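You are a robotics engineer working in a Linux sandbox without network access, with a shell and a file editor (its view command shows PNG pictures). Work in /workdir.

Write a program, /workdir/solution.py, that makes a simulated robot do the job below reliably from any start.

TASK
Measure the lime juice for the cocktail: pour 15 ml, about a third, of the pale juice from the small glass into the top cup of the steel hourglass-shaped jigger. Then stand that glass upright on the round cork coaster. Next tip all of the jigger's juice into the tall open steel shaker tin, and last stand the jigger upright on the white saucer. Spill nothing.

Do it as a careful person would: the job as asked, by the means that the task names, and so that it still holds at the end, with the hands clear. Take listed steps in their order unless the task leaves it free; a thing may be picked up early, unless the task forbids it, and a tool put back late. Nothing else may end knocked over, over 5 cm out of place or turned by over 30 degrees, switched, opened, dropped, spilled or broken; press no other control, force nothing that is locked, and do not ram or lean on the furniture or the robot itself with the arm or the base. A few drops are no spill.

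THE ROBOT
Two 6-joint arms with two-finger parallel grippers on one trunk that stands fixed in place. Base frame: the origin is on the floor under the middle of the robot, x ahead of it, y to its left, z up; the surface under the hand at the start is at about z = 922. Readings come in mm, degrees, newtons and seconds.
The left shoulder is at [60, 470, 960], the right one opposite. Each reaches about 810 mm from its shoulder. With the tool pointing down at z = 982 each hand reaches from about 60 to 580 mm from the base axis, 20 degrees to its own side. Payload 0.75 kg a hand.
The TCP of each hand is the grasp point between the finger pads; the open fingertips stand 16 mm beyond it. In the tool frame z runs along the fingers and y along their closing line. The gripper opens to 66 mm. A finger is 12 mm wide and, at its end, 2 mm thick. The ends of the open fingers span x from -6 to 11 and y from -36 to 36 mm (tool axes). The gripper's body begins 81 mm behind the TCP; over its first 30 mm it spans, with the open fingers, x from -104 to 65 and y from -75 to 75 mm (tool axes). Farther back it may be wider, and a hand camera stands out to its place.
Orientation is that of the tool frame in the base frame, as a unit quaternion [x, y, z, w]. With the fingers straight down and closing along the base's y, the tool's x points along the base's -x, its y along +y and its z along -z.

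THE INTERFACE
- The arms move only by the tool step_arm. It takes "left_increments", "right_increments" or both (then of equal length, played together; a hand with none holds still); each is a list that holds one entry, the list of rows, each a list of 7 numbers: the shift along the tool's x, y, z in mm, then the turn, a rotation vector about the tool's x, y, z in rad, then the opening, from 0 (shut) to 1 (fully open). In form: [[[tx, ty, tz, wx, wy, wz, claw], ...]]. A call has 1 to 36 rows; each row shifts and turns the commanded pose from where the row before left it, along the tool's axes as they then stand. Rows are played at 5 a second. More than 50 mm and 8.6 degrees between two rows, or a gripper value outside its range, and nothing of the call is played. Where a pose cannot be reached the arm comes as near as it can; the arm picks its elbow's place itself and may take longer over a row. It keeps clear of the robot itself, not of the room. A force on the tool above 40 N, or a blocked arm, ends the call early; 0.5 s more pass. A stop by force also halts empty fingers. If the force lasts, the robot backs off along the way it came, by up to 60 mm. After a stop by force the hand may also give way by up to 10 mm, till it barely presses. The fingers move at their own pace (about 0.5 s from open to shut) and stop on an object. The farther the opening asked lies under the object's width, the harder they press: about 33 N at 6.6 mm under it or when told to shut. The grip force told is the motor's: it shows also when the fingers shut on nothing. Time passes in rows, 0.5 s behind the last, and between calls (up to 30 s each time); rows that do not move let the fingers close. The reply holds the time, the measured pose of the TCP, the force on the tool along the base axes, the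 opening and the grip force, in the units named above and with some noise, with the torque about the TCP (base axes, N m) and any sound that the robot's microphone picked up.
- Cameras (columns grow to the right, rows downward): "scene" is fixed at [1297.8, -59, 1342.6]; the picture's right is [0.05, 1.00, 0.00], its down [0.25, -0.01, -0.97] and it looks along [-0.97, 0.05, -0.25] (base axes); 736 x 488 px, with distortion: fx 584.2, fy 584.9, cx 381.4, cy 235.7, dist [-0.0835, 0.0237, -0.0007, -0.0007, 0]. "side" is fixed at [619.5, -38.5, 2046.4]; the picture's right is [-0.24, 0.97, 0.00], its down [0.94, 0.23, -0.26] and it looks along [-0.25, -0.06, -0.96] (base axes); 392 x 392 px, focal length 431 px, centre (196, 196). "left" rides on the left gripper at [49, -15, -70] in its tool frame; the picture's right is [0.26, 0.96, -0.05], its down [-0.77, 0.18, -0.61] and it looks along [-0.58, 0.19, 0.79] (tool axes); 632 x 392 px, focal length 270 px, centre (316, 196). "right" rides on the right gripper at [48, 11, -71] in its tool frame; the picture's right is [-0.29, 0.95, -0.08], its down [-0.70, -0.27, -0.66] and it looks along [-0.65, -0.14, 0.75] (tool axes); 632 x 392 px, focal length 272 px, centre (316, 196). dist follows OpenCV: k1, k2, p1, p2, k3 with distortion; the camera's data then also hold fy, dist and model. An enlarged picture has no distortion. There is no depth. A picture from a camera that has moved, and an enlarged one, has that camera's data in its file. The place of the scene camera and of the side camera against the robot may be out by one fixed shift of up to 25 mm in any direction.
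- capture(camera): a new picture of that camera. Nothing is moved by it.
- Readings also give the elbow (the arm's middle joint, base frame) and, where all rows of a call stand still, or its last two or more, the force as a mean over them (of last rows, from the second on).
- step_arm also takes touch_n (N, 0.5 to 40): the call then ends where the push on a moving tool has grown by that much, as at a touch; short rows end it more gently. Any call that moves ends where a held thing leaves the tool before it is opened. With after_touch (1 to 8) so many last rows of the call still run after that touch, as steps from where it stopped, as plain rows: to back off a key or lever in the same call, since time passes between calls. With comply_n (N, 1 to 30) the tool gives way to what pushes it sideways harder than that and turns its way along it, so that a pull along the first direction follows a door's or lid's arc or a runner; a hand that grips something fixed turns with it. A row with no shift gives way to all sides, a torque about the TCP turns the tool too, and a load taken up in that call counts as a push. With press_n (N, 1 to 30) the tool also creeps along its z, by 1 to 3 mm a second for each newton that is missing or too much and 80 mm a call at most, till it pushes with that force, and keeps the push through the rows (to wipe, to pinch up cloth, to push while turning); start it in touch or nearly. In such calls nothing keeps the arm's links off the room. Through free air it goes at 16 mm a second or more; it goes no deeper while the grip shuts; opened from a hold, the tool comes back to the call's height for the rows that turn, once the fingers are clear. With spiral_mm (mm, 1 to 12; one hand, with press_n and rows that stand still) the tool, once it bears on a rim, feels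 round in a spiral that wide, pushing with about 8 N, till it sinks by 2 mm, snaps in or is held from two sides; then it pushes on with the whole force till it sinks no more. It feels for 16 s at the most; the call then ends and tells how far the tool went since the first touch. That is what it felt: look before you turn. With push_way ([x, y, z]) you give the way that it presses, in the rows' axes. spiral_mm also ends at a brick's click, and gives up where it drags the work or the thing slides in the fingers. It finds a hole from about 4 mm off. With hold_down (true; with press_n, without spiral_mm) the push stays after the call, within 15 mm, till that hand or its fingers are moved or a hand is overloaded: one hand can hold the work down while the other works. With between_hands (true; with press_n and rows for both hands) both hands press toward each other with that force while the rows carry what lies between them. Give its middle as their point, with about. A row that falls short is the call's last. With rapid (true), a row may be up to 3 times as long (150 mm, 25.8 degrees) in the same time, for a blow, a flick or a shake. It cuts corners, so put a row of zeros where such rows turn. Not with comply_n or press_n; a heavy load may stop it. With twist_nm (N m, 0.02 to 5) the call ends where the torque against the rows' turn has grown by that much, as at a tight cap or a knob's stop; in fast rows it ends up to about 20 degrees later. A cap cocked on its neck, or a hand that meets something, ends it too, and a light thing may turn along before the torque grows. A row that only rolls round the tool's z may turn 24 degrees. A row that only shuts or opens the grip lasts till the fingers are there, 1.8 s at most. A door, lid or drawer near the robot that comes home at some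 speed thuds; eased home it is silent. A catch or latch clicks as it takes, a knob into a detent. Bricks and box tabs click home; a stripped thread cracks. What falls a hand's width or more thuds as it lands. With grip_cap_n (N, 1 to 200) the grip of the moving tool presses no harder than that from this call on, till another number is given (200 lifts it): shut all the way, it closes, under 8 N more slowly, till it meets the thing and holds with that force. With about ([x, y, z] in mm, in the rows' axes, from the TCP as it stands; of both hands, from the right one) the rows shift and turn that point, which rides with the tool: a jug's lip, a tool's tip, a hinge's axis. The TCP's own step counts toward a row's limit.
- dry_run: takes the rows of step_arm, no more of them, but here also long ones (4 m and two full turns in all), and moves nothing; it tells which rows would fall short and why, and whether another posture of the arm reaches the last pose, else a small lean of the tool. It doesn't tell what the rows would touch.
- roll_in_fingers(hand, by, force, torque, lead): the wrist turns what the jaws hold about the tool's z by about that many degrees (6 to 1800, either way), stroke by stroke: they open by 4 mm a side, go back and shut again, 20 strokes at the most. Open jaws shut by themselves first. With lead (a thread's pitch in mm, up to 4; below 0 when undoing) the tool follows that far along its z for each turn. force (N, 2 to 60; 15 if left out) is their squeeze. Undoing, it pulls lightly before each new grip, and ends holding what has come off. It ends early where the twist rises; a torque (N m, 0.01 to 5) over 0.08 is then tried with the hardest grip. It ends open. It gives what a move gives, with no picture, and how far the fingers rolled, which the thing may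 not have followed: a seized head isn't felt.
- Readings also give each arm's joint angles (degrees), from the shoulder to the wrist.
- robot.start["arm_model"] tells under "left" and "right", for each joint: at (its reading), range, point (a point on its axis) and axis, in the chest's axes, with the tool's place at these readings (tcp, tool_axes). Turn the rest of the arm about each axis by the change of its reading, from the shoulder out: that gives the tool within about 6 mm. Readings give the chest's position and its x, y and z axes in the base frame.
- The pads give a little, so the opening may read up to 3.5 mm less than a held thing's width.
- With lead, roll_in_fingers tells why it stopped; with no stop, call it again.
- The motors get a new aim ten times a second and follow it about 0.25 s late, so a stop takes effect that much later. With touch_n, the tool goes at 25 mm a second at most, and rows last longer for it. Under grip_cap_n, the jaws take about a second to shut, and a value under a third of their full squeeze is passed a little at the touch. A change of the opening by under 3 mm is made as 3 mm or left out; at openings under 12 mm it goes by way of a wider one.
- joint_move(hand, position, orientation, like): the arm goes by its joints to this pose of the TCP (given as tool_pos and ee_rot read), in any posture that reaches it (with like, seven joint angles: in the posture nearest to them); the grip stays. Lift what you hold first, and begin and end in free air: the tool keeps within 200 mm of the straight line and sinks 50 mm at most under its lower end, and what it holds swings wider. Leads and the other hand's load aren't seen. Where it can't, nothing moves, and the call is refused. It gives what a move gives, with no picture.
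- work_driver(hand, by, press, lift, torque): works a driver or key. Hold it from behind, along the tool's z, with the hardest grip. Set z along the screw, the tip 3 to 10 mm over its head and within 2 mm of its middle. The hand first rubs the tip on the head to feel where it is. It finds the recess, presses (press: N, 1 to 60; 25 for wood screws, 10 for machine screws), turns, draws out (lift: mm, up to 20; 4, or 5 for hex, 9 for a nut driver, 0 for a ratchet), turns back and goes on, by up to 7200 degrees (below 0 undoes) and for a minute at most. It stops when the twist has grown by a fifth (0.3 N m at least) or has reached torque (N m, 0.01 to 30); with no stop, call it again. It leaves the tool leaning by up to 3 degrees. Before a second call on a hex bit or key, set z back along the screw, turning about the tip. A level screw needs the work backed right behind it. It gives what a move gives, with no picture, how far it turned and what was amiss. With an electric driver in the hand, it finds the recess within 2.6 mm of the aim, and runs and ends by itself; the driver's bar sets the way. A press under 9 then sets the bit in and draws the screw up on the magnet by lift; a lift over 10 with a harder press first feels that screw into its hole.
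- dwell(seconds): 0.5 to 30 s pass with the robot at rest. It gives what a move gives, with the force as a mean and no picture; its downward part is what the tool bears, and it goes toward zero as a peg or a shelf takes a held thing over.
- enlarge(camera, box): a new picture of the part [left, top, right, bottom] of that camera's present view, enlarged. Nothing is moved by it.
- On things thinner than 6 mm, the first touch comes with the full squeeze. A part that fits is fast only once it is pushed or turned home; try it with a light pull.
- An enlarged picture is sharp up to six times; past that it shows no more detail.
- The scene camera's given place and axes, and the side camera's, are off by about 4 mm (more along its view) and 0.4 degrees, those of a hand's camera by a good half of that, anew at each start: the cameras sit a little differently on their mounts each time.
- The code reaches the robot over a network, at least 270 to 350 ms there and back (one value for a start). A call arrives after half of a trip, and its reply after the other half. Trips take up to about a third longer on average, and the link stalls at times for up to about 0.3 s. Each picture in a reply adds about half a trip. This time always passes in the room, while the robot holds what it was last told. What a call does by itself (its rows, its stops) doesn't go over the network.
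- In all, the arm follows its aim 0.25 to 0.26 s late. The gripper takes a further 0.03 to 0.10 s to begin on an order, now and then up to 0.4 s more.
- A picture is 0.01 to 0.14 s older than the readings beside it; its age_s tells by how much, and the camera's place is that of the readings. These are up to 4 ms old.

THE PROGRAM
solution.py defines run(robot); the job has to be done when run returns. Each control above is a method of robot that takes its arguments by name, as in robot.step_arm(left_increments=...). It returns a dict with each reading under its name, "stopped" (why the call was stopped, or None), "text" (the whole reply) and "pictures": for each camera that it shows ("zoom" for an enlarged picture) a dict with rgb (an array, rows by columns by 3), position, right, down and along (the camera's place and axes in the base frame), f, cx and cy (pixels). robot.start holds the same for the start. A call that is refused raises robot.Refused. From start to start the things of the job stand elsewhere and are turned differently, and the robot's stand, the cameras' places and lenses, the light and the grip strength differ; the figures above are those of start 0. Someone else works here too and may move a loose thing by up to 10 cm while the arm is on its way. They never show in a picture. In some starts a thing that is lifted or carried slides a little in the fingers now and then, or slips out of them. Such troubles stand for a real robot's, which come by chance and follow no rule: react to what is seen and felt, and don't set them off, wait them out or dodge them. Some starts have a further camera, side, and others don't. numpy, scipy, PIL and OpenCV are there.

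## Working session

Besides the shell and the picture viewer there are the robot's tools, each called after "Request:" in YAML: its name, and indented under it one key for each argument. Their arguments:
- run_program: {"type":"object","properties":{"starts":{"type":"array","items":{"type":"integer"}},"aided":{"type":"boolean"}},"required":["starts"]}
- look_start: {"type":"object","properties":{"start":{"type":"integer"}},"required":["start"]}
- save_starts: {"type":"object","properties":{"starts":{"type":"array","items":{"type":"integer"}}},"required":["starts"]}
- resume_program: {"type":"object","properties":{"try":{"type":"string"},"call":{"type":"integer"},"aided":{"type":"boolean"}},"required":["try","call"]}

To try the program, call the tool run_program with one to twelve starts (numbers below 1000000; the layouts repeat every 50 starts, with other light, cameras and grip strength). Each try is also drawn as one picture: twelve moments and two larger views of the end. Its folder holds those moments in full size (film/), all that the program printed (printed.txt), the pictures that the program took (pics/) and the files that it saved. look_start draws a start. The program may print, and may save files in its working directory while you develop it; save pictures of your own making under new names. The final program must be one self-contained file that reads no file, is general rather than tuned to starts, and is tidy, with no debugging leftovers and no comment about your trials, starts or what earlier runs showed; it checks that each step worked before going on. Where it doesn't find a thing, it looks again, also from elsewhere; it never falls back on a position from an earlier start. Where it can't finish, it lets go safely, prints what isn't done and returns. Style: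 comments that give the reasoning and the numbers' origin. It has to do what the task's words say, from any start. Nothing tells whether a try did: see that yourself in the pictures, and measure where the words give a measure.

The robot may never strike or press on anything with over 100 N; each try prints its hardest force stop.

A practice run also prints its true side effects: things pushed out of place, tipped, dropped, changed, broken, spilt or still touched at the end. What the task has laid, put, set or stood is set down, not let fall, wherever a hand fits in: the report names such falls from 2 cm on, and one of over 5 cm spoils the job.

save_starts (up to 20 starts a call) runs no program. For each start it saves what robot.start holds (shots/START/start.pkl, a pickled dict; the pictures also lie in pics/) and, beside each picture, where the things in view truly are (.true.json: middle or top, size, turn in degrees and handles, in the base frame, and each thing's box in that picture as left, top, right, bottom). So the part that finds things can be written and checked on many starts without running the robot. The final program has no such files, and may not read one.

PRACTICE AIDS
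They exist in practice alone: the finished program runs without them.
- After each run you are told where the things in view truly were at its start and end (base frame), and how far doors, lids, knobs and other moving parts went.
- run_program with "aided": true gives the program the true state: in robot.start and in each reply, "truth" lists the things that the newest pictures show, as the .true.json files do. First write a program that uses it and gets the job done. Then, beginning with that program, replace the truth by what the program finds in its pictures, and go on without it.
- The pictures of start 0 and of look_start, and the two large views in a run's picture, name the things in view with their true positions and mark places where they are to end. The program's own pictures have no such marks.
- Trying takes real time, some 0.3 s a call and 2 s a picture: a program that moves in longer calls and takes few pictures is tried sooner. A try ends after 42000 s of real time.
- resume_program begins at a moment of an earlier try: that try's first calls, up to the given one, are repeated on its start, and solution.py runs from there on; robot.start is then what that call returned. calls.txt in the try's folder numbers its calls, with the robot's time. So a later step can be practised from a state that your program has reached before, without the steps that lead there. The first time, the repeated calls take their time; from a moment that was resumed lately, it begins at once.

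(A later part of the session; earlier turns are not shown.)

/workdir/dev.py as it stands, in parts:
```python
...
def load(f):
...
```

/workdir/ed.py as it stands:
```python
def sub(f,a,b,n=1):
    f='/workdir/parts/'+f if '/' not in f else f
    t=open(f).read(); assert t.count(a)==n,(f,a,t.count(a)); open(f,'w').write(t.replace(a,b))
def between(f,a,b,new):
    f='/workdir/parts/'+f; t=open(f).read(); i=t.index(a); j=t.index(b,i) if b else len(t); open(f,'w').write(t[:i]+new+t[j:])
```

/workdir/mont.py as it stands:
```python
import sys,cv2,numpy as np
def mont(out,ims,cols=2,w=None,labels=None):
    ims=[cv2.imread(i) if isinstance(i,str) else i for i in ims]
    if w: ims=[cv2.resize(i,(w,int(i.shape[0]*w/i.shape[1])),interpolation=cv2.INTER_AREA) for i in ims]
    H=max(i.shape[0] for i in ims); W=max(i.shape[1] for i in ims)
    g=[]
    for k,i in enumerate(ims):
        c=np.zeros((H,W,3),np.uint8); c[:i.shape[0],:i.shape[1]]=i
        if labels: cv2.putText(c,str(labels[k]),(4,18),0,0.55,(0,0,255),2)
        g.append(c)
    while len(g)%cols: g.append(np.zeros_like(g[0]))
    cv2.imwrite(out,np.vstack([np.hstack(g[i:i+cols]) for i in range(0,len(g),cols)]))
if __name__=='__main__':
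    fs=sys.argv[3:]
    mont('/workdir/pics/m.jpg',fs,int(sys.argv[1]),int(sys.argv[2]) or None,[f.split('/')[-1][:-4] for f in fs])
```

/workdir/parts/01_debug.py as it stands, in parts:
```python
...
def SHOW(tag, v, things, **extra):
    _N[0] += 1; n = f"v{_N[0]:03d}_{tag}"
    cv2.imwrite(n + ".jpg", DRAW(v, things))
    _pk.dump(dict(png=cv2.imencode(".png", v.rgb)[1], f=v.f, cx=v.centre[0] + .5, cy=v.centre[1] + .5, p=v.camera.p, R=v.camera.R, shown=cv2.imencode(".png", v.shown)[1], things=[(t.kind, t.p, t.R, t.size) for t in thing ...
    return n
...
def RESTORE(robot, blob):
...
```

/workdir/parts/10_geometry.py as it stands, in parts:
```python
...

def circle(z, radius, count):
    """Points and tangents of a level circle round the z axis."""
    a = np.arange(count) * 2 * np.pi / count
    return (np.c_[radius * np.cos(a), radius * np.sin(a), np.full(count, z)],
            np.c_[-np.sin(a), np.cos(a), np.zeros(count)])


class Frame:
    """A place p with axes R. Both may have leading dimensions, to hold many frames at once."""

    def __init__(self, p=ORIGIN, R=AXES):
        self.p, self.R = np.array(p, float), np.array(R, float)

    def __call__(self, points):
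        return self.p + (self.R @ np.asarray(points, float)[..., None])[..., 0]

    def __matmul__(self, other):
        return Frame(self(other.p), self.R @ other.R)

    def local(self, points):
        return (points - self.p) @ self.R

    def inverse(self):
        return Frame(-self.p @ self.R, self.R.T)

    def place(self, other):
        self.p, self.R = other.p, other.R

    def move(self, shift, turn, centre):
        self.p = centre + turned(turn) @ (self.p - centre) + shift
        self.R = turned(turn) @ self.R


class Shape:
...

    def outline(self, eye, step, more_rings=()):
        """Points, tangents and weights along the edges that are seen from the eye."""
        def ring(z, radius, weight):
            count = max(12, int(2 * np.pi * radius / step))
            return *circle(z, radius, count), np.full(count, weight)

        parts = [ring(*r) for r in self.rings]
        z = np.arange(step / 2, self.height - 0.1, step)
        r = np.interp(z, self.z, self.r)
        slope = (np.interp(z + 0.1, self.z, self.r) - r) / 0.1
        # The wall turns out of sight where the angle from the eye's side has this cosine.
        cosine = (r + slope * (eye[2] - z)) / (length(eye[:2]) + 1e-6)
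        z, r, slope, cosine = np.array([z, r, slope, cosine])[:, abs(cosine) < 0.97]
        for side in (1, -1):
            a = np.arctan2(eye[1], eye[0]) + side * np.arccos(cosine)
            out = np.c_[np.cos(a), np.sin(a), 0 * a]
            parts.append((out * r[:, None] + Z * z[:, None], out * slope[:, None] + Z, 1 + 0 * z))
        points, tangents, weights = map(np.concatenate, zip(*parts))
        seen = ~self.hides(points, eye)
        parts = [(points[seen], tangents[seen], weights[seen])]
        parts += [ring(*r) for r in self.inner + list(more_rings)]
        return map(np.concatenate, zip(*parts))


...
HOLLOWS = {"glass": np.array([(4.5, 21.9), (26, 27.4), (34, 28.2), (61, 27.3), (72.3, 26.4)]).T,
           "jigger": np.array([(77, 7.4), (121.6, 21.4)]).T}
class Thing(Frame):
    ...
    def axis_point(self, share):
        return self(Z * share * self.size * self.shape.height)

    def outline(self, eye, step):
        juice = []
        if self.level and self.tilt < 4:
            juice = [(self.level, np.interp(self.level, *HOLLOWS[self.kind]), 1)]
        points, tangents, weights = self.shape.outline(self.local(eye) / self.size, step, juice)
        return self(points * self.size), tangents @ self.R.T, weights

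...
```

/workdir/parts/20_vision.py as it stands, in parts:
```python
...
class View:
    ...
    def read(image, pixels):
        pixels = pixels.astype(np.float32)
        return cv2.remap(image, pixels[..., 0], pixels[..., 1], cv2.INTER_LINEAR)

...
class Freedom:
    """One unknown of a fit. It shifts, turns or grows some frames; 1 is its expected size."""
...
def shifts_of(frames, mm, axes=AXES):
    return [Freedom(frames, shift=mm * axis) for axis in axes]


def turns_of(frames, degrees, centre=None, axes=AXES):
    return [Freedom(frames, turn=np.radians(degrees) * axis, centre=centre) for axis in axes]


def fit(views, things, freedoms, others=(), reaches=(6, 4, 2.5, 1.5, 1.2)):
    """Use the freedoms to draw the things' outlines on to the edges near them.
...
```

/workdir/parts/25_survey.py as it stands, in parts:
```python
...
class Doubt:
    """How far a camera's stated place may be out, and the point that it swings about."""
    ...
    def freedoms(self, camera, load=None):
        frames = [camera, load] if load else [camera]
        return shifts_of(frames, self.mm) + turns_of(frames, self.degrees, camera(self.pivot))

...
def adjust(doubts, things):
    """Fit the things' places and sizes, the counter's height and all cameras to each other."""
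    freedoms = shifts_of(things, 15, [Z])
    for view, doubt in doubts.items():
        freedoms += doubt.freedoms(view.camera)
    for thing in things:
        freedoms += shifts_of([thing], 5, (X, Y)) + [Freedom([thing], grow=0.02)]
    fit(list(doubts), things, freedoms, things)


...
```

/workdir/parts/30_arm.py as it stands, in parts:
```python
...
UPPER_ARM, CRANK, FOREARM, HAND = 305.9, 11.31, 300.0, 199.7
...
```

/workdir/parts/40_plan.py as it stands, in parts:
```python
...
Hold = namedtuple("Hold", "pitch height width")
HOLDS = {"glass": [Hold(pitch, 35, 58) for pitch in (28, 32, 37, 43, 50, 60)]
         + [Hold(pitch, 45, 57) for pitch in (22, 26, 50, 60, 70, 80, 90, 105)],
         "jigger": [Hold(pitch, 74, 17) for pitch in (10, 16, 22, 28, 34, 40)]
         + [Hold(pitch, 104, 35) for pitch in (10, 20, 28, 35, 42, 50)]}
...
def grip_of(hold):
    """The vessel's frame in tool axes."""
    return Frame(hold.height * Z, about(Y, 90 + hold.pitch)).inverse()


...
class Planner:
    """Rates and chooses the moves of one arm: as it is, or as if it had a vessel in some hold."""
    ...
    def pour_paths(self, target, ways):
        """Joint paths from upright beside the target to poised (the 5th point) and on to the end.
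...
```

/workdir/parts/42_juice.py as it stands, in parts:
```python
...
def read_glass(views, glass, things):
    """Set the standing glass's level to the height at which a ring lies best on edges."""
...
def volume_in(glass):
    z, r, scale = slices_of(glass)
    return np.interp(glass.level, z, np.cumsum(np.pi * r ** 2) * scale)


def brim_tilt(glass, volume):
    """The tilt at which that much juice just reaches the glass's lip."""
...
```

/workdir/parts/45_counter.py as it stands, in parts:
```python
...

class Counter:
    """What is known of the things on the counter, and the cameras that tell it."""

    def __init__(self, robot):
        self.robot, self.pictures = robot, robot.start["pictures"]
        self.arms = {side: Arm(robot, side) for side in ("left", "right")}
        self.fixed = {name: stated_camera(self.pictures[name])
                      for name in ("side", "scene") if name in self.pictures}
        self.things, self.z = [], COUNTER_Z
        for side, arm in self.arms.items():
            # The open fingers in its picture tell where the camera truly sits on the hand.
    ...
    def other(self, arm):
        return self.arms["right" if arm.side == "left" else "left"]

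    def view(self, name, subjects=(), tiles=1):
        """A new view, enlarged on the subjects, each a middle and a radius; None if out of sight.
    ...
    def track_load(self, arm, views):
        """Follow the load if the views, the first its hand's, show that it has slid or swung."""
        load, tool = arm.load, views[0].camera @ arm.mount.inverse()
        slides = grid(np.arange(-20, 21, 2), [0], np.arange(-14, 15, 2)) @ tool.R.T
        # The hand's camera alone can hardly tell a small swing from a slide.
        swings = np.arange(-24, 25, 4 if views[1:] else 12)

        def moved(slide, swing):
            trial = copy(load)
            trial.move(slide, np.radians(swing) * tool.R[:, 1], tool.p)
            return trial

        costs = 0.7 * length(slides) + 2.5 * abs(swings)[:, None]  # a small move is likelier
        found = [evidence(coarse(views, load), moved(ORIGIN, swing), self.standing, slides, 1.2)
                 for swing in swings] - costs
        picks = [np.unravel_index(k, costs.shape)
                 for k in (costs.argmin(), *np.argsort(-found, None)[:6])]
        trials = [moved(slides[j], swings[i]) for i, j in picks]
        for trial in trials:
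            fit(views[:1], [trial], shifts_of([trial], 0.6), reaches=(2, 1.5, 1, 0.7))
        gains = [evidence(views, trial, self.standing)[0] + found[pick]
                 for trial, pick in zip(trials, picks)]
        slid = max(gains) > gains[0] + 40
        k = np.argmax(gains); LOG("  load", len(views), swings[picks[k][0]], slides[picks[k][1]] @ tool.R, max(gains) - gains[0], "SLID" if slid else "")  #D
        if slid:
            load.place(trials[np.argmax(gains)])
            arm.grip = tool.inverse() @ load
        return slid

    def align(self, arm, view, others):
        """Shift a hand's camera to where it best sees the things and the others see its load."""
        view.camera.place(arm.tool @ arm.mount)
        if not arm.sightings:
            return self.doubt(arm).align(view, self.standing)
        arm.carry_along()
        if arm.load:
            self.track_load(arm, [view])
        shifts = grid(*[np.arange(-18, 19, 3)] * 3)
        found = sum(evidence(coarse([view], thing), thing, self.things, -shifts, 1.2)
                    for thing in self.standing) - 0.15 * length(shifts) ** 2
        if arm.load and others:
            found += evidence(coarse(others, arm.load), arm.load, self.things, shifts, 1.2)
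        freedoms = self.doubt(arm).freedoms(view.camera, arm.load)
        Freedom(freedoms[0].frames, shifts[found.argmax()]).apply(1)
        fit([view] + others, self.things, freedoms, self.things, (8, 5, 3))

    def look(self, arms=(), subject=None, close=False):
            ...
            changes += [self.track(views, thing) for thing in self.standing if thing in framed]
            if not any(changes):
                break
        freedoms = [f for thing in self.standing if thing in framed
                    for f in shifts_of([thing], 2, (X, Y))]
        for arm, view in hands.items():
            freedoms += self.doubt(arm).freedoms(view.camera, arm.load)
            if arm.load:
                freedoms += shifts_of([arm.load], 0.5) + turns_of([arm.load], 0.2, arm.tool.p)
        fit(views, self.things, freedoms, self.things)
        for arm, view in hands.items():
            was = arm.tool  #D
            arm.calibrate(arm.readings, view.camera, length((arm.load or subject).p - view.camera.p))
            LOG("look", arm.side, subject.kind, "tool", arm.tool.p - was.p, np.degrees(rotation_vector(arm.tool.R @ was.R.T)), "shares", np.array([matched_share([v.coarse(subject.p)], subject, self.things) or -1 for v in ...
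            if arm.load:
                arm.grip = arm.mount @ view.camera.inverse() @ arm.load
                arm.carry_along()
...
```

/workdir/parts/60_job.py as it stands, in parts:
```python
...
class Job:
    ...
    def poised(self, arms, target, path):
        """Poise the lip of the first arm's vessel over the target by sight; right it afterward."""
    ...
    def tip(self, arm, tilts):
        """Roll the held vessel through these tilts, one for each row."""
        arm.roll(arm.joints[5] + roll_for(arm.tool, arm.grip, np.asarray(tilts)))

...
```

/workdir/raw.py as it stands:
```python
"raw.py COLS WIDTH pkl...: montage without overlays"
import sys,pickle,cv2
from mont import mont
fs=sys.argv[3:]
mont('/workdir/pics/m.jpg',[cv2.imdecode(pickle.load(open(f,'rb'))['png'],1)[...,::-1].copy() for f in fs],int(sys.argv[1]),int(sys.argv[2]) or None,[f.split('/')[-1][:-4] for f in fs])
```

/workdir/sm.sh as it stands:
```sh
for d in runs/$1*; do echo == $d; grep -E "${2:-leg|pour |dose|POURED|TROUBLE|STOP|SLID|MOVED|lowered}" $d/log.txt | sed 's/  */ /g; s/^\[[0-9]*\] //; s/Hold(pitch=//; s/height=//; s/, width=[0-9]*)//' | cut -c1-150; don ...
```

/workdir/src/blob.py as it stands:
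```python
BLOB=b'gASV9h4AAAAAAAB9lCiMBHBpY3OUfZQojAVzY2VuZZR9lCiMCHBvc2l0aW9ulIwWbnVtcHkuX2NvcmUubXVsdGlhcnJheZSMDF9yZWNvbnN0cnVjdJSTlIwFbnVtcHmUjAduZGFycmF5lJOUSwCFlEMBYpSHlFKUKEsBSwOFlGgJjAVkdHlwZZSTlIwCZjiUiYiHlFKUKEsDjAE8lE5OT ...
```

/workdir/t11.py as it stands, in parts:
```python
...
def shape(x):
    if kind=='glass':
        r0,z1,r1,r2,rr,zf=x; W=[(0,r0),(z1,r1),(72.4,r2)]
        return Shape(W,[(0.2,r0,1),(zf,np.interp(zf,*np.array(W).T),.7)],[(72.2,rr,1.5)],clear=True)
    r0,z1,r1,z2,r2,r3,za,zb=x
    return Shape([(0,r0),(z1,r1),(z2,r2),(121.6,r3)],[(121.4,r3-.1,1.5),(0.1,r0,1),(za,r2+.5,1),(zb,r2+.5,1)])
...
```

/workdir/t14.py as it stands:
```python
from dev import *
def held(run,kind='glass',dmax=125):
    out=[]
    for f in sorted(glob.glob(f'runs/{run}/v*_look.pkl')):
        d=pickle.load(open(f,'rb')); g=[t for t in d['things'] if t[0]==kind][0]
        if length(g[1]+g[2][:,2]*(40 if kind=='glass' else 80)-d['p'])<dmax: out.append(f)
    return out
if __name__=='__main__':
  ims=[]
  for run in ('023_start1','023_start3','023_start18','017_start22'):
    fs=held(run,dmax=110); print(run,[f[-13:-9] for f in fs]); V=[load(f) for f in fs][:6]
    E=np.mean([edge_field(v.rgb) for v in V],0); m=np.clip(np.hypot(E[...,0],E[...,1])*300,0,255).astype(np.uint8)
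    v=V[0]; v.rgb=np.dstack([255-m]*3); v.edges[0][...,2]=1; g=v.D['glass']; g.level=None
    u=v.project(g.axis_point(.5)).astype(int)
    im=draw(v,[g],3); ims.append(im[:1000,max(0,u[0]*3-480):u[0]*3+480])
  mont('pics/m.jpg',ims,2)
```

```bash
cd /workdir && ls runs | tail -4; R=$(ls runs | tail -1 | cut -c1-3); [ $R != 023 ] && { bash sm.sh $R "leg|pour |dose|POURED|TROUBLE|STOP|SLID|MOVED|lowered|step"; for d in runs/$R*; do grep -o "TILT [0-9]* mine [0-9.]*" $d/log.txt | awk '{printf "%s/%s ",$2,$4}'; echo; done; }
```

```text
023_start3
025_start51
025_start53
025_start68
== runs/025_start51
leg glass 2.02 (0, 1) left 32, 35 take 0.79 pour 0.86 put 0.37 [333.6 118.8 927.4]
load 1 0 [ 2. -0. -2.] 46.70 SLID
pour 1.51 [ 30. -40. 21. 20.]
dose 12.50 from 51.49 [55. 64. 69.3]
load 4 0 [-0. 0. -2.] 100.27 SLID
jigger step 0.14 19.69 seen from [110.2]
jigger step 0.20 19.49 seen from [88.]
POURED 19.49 glass lost 21.97
lowered [ 3. -4.2 2.3] 1.68
leg jigger 1.76 (0, 1) right 28, 74 take 0.20 pour 1.39 put 0.17 [587. -27.1 927.4]
pour 1.41 [-70. 70. 32. 40.]
lowered [ 4.6 -0. 0.1] 2.02
== runs/025_start53
leg glass 2.51 (0, 1) left 32, 35 take 0.80 pour 1.36 put 0.34 [442.1 167.6 928.4]
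load 3 0 [ 2. -0. -4.] 116.89 SLID
pour 1.59 [ 50. -50. 21. 23.]
dose 12.50 from 51.05 [53.4 62.4 67.2]
load 4 -4 [0. 0. 0.] 72.84 SLID
jigger step -0.00 1.85 seen from [109.]
jigger step 0.00 1.85 seen from [97.]
POURED 49.76 glass lost 49.76
lowered [ 2.5 -0.9 -0.2] 1.22
leg jigger 8.14 (0, 1) right 16, 74 take 0.22 pour 4.96 put 2.97 [659.3 16.1 928.4]
load 1 0 [ 4. 0. -6.] 40.66 SLID
pour 5.10 [-60. 70. 32. 72.]
load 3 4 [0. 0. 2.] 148.12 SLID
load 3 12 [-6. 0. 6.] 211.90 SLID
lowered [0.1 0.7 3.3] 1.31
== runs/025_start68
leg glass 4.21 (0, 1) right 26, 45 take 1.20 pour 2.70 put 0.30 [392.6 122.5 934.4]
pour 3.28 [-70. 40. 21. 23.]
dose 12.50 from 52.44 [54.6 63.6 68.6]
load 1 0 [ 4. -0. 10.] 53.28 SLID
load 4 0 [-6. 0. -8.] 228.81 SLID
load 1 0 [ 6. -0. 8.] 43.70 SLID
load 4 0 [-6. 0. -8.] 242.63 SLID
jigger step 0.18 17.85 seen from [104.8]
jigger step 0.20 17.65 seen from [103.]
POURED 17.65 glass lost 18.77
lowered [0.5 0.2 2. ] 0.99
leg jigger 6.25 (0, 1) right 10, 74 take 1.78 pour 1.95 put 2.53 [590.3 -3.2 934.4]
pour 1.91 [-70. 70. 32. 50.]
lowered [1.3 2. 1.4] 1.57
2/0.5 1/0.9 51/51.5 64/62.5 4/1.1 5/1.0 3/0.9 3/1.7 0/0.3 1/0.2 18/17.6 105/105.2 1/0.4 0/0.4 1/2.0 
1/0.4 1/0.6 51/51.0 61/60.7 3/4.8 3/0.7 2/0.4 1/1.2 1/1.1 3/0.5 20/18.9 109/106.3 13/13.0 1/0.3 1/1.3 
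0/0.8 1/0.7 52/52.0 52/52.4 62/61.9 1/0.9 1/0.7 1/0.1 1/1.0 1/0.3 1/0.5 18/18.3 104/103.6 0/0.5 1/1.1 0/1.6 
```

```bash
cd /workdir && grep -h "glass level" runs/025*/log.txt; python3 raw.py 5 380 $(for s in 51 53 68; do ls runs/025_start$s/*_{flow,read,wet,empty}.pkl; done)
```

```text
[38] glass level 29.80 ml 52.13 peak 166.19 size 100.98
[52] glass level 30.20 ml 53.13 peak 156.23 size 100.98
[57] glass level 30.20 ml 53.13 peak 136.05 size 100.98
[61] glass level 21.00 ml 31.17 peak 102.17 size 100.98
[38] glass level 31.00 ml 58.03 peak 185.05 size 102.71
[48] glass level 31.60 ml 59.62 peak 152.65 size 102.71
[52] glass level 31.60 ml 59.62 peak 156.07 size 102.71
[57] glass level 10.00 ml 9.86 peak 0.00 size 102.71
[39] glass level 30.60 ml 56.60 peak 177.64 size 102.48
[50] glass level 30.60 ml 56.60 peak 142.13 size 102.48
[55] glass level 30.40 ml 56.07 peak 141.80 size 102.48
[61] glass level 23.00 ml 37.30 peak 80.93 size 102.48
```

View /workdir/pics/m.jpg

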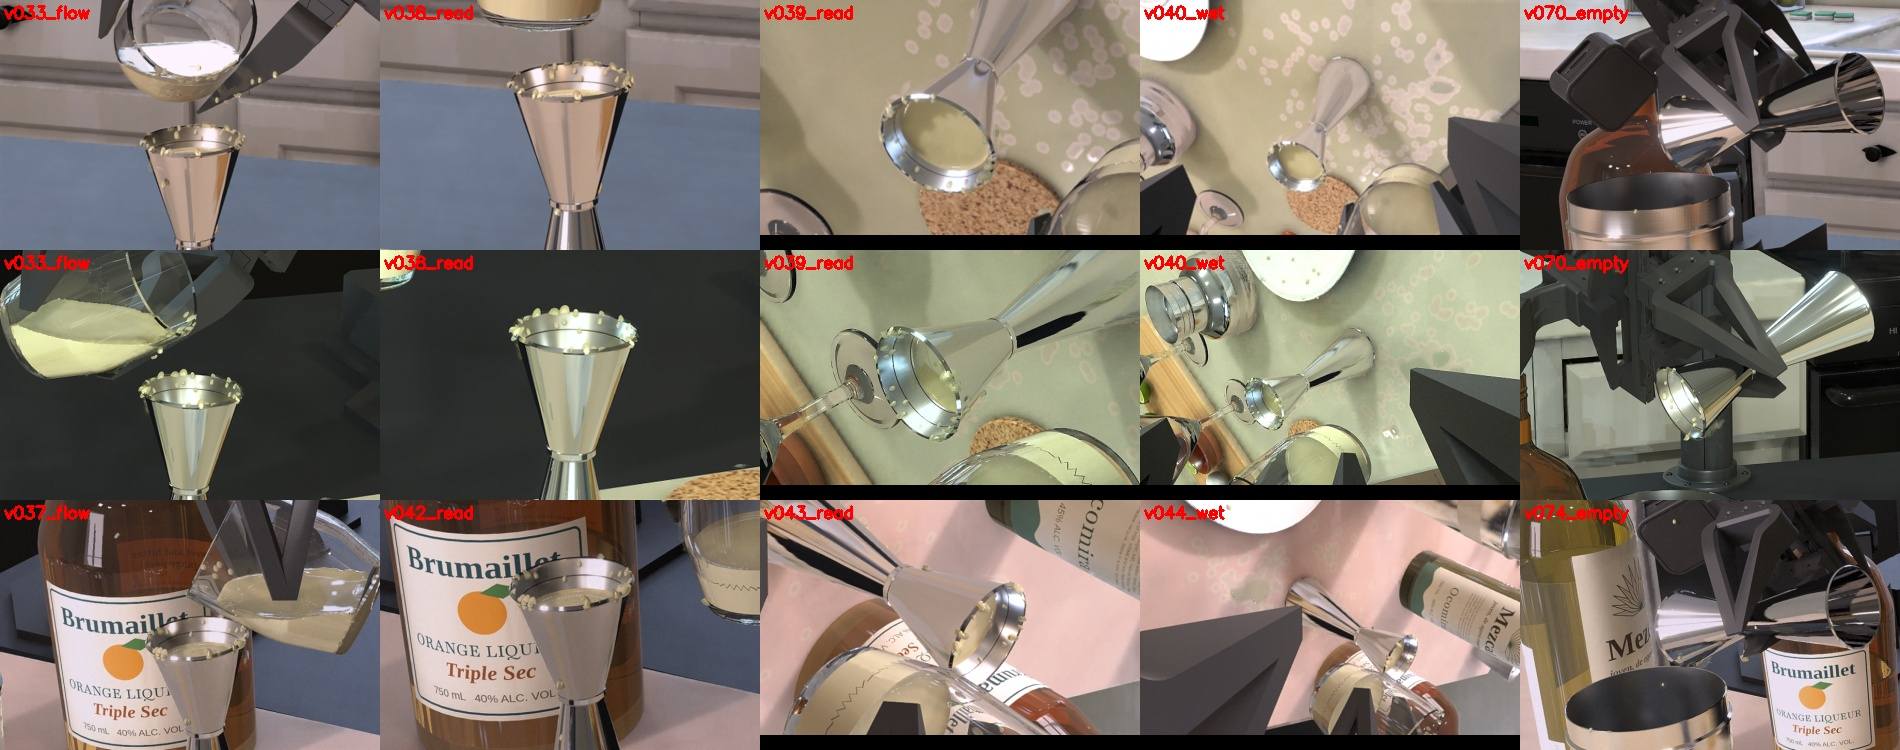

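```bash
cd /workdir && python3 - <<'EOF'
from ed import *
G='10_geometry.py'
sub(G,'def outline(self, eye, step, more_rings=()):','def outline(self, eye, step):')
between(G,'''        def ring(z, radius, weight):''','''        z = np.arange(step / 2''','''        parts = [ring(*r, step) for r in self.rings]
''')
sub(G,'parts += [ring(*r) for r in self.inner + list(more_rings)]\n        return map(np.concatenate, zip(*parts))','return parts + [ring(*r, step) for r in self.inner]')
sub(G,'''        parts = [(points[seen], tangents[seen], weights[seen])]
        return parts + [ring(*r, step) for r in self.inner]''','''        inner = [ring(*r, step) for r in self.inner]
        return [(points[seen], tangents[seen], weights[seen])] + inner''')
sub(G,'"""Points, tangents and weights along the edges that are seen from the eye."""','"""The edges that are seen from the eye, each as points, tangents and weights."""')
between(G,'def circle(','class Frame','''def ring(z, radius, weight, step):
    """Points, tangents and weights along a level circle round the z axis."""
    a = np.linspace(0, 2 * np.pi, max(12, int(2 * np.pi * radius / step)), endpoint=False)
    return (np.c_[radius * np.cos(a), radius * np.sin(a), z + 0 * a],
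            np.c_[-np.sin(a), np.cos(a), 0 * a], weight + 0 * a)


''')
between(G,'        juice = []\n','        return self(points * self.size)','''        parts = self.shape.outline(self.local(eye) / self.size, step)
        if self.level and self.tilt < 20:
            juice = ring(self.level, np.interp(self.level, *HOLLOWS[self.kind]), 1, step)
            for vectors in juice[:2]:  # it stays level in a glass that leans
                vectors[:, 2] -= vectors[:, :2] @ self.R[2, :2] / self.R[2, 2]
            parts.append(juice)
        points, tangents, weights = map(np.concatenate, zip(*parts))
''')
sub('25_survey.py','''        freedoms += shifts_of([thing], 5, (X, Y)) + [Freedom([thing], grow=0.02)]
''','''        # Glass bends the light at its edges, which would make it seem 2% larger than it is.
        grow = 0.001 if thing.shape.clear else 0.02
        freedoms += shifts_of([thing], 5, (X, Y)) + [Freedom([thing], grow=grow)]
''')
C='45_counter.py'
sub(C,'''        if arm.load:
            self.track_load(arm, [view])
''','')
between(C,'        # The hand\'s camera alone can hardly','\n        def moved','        swings = np.arange(-24, 25, 3)\n')
sub(C,'2.5 * abs(swings)','1.5 * abs(swings)')
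sub(C,'''            fit(views[:1], [trial], shifts_of([trial], 0.6), reaches=(2, 1.5, 1, 0.7))
''','''            fit(views, [trial], in_fingers(trial, tool), self.standing, (2, 1.5, 1, 0.7))
''')
sub(C,'slid = max(gains) > gains[0] + 40','slid = max(gains) > gains[0] + 25')
sub(C,'shifts_of([arm.load], 0.5) + turns_of([arm.load], 0.2, arm.tool.p)','in_fingers(arm.load, arm.tool)')
sub(C,'''

class Counter:''','''

def in_fingers(load, tool):
    """The freedoms of a held thing: the pads let it swing about their closing line only."""
    return (shifts_of([load], 0.5) + turns_of([load], 0.2, tool.p)
            + turns_of([load], 1, tool.p, [tool.R[:, 1]]))


class Counter:''')
P='40_plan.py'
between(P,'HOLDS = {"glass"','         "jigger": [Hold','HOLDS = {"glass": [Hold(pitch, 42, 58) for pitch in (22, 26, 30, 35, 42, 50, 60, 70, 80, 90, 105)],\n')
EOF
cat > t22.py <<'EOF'
"replay the load tracking on saved looks"
from t14 import *
import re,dev
from types import SimpleNamespace as NS
dev.LOG=lambda *a: print(*[f"{x:.0f}" if isinstance(x,float) else x for x in a[2:]],end=' ')
for run in sys.argv[1:]:
  log=open(f'runs/{run}/log.txt').read()
  for kind in ('glass','jigger'):
    st=pickle.load(open(f'runs/{run}/ck_{kind}.pkl','rb')); a=[a for a in st['arms'].values() if a['load']][0]; mount=Frame(*a['mount'])
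    h=re.findall(rf'leg {kind} .*pitch=(\d+), height=(\d+)',log)[0]; arm=NS(mount=mount,grip=grip_of(Hold(int(h[0]),int(h[1]),0))); print(run,kind,h)
    firsts=[int(n) for n in re.findall(r'v(\d+)_look',log)]; tt=dict((int(n),t) for n,t in re.findall(r'v(\d+)_look TILT (\d+)',log))
    for f in held(run,kind,110):
        n=int(f[-12:-9]); n0=max(k for k in firsts if k<=n); n1=min([k for k in firsts if k>n]+[n+1])
        if n0 not in tt: continue
        V=[load(f)]+[load(x) for k in range(n0,min(n1,n0+4)) if k!=n for x in glob.glob(f'runs/{run}/v{k:03d}_look.pkl')]; v=V[0]
        tool=v.camera@mount.inverse(); g=arm.load=v.D[kind]; O=[t for t in v.things if t is not g]
        if kind=='glass':
            g.size=1; L=dev.LOG; dev.LOG=lambda*a:0
            if g.tilt<20: read_glass(V,g,O)
            dev.LOG=L
        g.place(tool@arm.grip); print(' ',n,end=' '); Counter.track_load(NS(standing=O),arm,V)
        fit(V,v.things,Doubt(4,.8,0,mount.local(-HAND*Z)).freedoms(v.camera,g)+in_fingers(g,tool),v.things); G=arm.grip=mount@v.camera.inverse()@g
        print('|',G.inverse().p,f'{np.degrees(np.arctan2(-G.R[2,2],-G.R[0,2])):.1f} tilt {g.tilt:.1f} true {tt[n0]}',g.level and round(g.level,1))
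EOF
python3 t22.py 025_start51 025_start53 025_start68; python3 blob.py 025_start53 glass
cat > mkexp3.py <<'EOF'
"mkexp3.py 'way or None' 'list of parts: tilts over brim | n pictures'"
import sys,subprocess
open('/workdir/src/expr.py','w').write(f'''
def run(robot):
    c=RESTORE(robot,BLOB); job=Job.__new__(Job); job.robot,job.counter=robot,c; job.poured=0
    arm=[a for a in c.arms.values() if a.load][0]; arms=[arm,c.other(arm)]; g,J=c['glass'],c['jigger']
    way=np.array({sys.argv[1]},float); job.full=volume_in(g); b=brim_tilt(g,job.full)
    with job.poised(arms,J,lambda: Planner(c,arm).pour_paths(J,way[None])[0][0]):
        for part in {sys.argv[2]}:
            if isinstance(part,int):
                for _ in range(part): SHOW('flow',c.view('scene',[(J.axis_point(1.0),50)]),c.things)
            else: job.tip(arm,b+np.array(part))
    job.read(arms,J); print(job.poured,'lost',job.full-volume_in(g))
    SHOW('wet',c.view(arms[1].side,[(J.axis_point(.3),110)]),[])
''')
subprocess.run(['python3','build.py','src/blob.py','src/expr.py'])
EOF
python3 mkexp3.py '[50,-50,21,23]' '[[-6,-4.5,-3,-2,-1],1,[0,1,2],3,[3,4],3,[5,6],2,[4,2,0,-3]]'
```

```text
025_start51 glass ('32', '35')
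  24 0 [ 2. -0. -2.] 82 SLID | [ 4.3 -1.1 35.4] 33.3 tilt 2.1 true 2 30.4
  27 0 [0. 0. 0.] 0  | [ 4.3 -0.1 35.6] 33.0 tilt 0.5 true 1 30.6
  31 0 [0. 0. 0.] 0  | [ 4.9 -1.2 35.6] 32.1 tilt 51.3 true 51 27.0
  36 0 [-0.  0. -2.] 10  | [ 5.7 -1.6 33.8] 32.9 tilt 1.0 true 4 21.2
  43 -3 [0. 0. 0.] 10  | [ 5.9 -1.6 33.8] 33.0 tilt 1.6 true 5 21.6
  46 3 [0. 0. 0.] 8  | [ 6.3 -1.4 33.6] 32.8 tilt 3.1 true 3 20.4
025_start51 jigger ('28', '74')
  60 3 [ 2.  0. -2.] 13  | [ 0.9  0.1 72.7] 29.7 tilt 2.2 true 0 None
  63 3 [ 2.  0. -0.] 11  | [ 1.1  0.  72.6] 29.5 tilt 1.6 true 1 None
  66 3 [ 2. -0.  0.] 16  | [ 2.1  0.2 72.8] 27.7 tilt 17.4 true 18 None
  69 0 [2. 0. 2.] 64 SLID | [ 0.2  1.6 74.6] 26.9 tilt 105.4 true 105 None
  73 0 [0. 0. 0.] 0  | [ 0.1  1.3 74.5] 27.6 tilt 0.6 true 1 None
  76 0 [0. 0. 0.] 0  | [-0.   1.  74.3] 28.2 tilt 0.7 true 0 None
025_start53 glass ('32', '35')
  24 0 [ 2.  0. -4.] 140 SLID | [ 4.7 -0.1 35. ] 33.1 tilt 1.2 true 1 32.4
  27 -3 [-2. -0.  2.] 37 SLID | [ 0.9  0.5 34.9] 35.2 tilt 3.8 true 1 32.4
  31 0 [-2.  0. -2.] 62 SLID | [ 2.4 -0.4 33.5] 34.9 tilt 49.5 true 51 27.0
  36 -3 [ 2. -0.  0.] 94 SLID | [ 4.2 -0.2 35.5] 36.6 tilt 5.7 true 3 27.2
  43 0 [-0.  0. -2.] 5  | [ 5.7  0.2 34.6] 33.7 tilt 3.3 true 3 26.4
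  46 0 [-0. -0.  2.] 20  | [ 6.  -0.1 35.2] 35.3 tilt 0.5 true 2 27.2
025_start53 jigger ('16', '74')
  60 0 [ 2. -0. -6.] 257 SLID | [ 6.7 -0.4 74.6] 16.7 tilt 1.1 true 1 None
  63 3 [2. 0. 0.] 22  | [ 6.1  0.  75.7] 15.8 tilt 1.0 true 3 None
  66 0 [0. 0. 0.] 0  | [ 6.3 -0.2 75.9] 15.2 tilt 19.9 true 20 None
  69 6 [ 0. -0.  2.] 85 SLID | [ 3.7  1.5 76.1] 8.0 tilt 108.3 true 109 None
  73 9 [-6. -0.  6.] 201 SLID | [-0.4  0.6 69.8] 1.6 tilt 10.7 true 13 None
  76 3 [0. 0. 2.] 51 SLID | [-1.4  0.2 69.8] -1.0 tilt 0.4 true 1 None
025_start68 glass ('26', '45')
  24 0 [ 0.  0. -2.] 31 SLID | [ 2.4  0.4 43.7] 27.6 tilt 2.4 true 0 30.8
  27 0 [0. 0. 0.] 0  | [ 2.5  0.5 44. ] 25.6 tilt 1.5 true 1 31.4
  31 0 [-2. -0.  0.] 2  | [ 4.9  0.6 43.6] 23.9 tilt 53.0 true 52 27.0
  35 0 [-0. -0.  2.] 13  | [ 6.   0.2 44.2] 24.2 tilt 53.1 true 52 27.0
  40 -3 [-2. -0.  2.] 73 SLID | [ 4.6  0.6 43.7] 25.3 tilt 1.3 true 1 23.0
  47 -3 [-0. -0.  2.] 8  | [ 5.4  0.5 44. ] 25.3 tilt 1.0 true 1 23.6
  50 0 [0. 0. 0.] 0  | [ 5.5  0.3 43.7] 25.3 tilt 0.5 true 1 23.4
025_start68 jigger ('10', '74')
  64 0 [ 0.  0. -2.] 46 SLID | [ 2.6  0.2 73.6] 10.7 tilt 1.2 true 1 None
  67 0 [0. 0. 0.] 0  | [ 2.6 -0.3 73.8] 11.1 tilt 0.9 true 1 None
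  70 0 [-2.  0.  2.] 13  | [ 2.6  0.  73.6] 9.8 tilt 18.5 true 18 None
  73 0 [0. 0. 0.] 0  | [ 2.6  0.  73.7] 9.8 tilt 104.1 true 104 None
  77 0 [-2. -0.  0.] 4  | [ 2.8 -0.3 73.6] 10.2 tilt 0.8 true 0 None
  80 0 [0. 0. 0.] 0  | [ 2.8 -0.3 74. ] 10.7 tilt 2.6 true 1 None
['71 155.2 s dwell\n']
1779 lines
```

```bash
cd /workdir && ls && wc -l parts/*.py && cat build.py && cat mkexp3.py && cat sm.sh
```

```text
blob.py
build.py
dev.py
ed.py
mkexp.py
mkexp2.py
mkexp3.py
mont.py
o1
o2
parts
pics
plan_all.sh
raw.py
runs
shots
sm.sh
solution.py
src
start0
t1.py
t10.py
t11.py
t12.py
t13.py
t14.py
t15.py
t16.py
t17.py
t18.py
t19.py
t2.py
t20.py
t21.py
t22.py
t3.py
t4.py
t5.py
t6.py
t7.py
t8.py
t9.py
tab.py
tab2.py
util.py
wet.py
   20 parts/00_head.py
   50 parts/01_debug.py
  212 parts/10_geometry.py
  234 parts/20_vision.py
  124 parts/25_survey.py
  238 parts/30_arm.py
  276 parts/40_plan.py
   81 parts/42_juice.py
  204 parts/45_counter.py
  315 parts/60_job.py
 1754 total
"build.py [final] [extra files]: join the parts into solution.py"
import glob,sys,re
final='final' in sys.argv
fs=[f for f in sorted(glob.glob('/workdir/parts/*.py')) if not(final and 'debug' in f)]+[a for a in sys.argv[1:] if a.endswith('.py')]
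t='\n\n\n'.join(open(f).read().strip('\n') for f in fs)+'\n'
if final: t=''.join(l for l in t.splitlines(True) if not l.rstrip().endswith('#D'))
compile(t,'solution.py','exec')
open('/workdir/solution.py','w').write(t); print(len(t.splitlines()),'lines')
"mkexp3.py 'way or None' 'list of parts: tilts over brim | n pictures'"
import sys,subprocess
open('/workdir/src/expr.py','w').write(f'''
def run(robot):
    c=RESTORE(robot,BLOB); job=Job.__new__(Job); job.robot,job.counter=robot,c; job.poured=0
    arm=[a for a in c.arms.values() if a.load][0]; arms=[arm,c.other(arm)]; g,J=c['glass'],c['jigger']
    way=np.array({sys.argv[1]},float); job.full=volume_in(g); b=brim_tilt(g,job.full)
    with job.poised(arms,J,lambda: Planner(c,arm).pour_paths(J,way[None])[0][0]):
        for part in {sys.argv[2]}:
            if isinstance(part,int):
                for _ in range(part): SHOW('flow',c.view('scene',[(J.axis_point(1.0),50)]),c.things)
            else: job.tip(arm,b+np.array(part))
    job.read(arms,J); print(job.poured,'lost',job.full-volume_in(g))
    SHOW('wet',c.view(arms[1].side,[(J.axis_point(.3),110)]),[])
''')
subprocess.run(['python3','build.py','src/blob.py','src/expr.py'])
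for d in runs/$1*; do echo == $d; grep -E "${2:-leg|pour |dose|POURED|TROUBLE|STOP|SLID|MOVED|lowered}" $d/log.txt | sed 's/  */ /g; s/^\[[0-9]*\] //; s/Hold(pitch=//; s/height=//; s/, width=[0-9]*)//' | cut -c1-150; done
```

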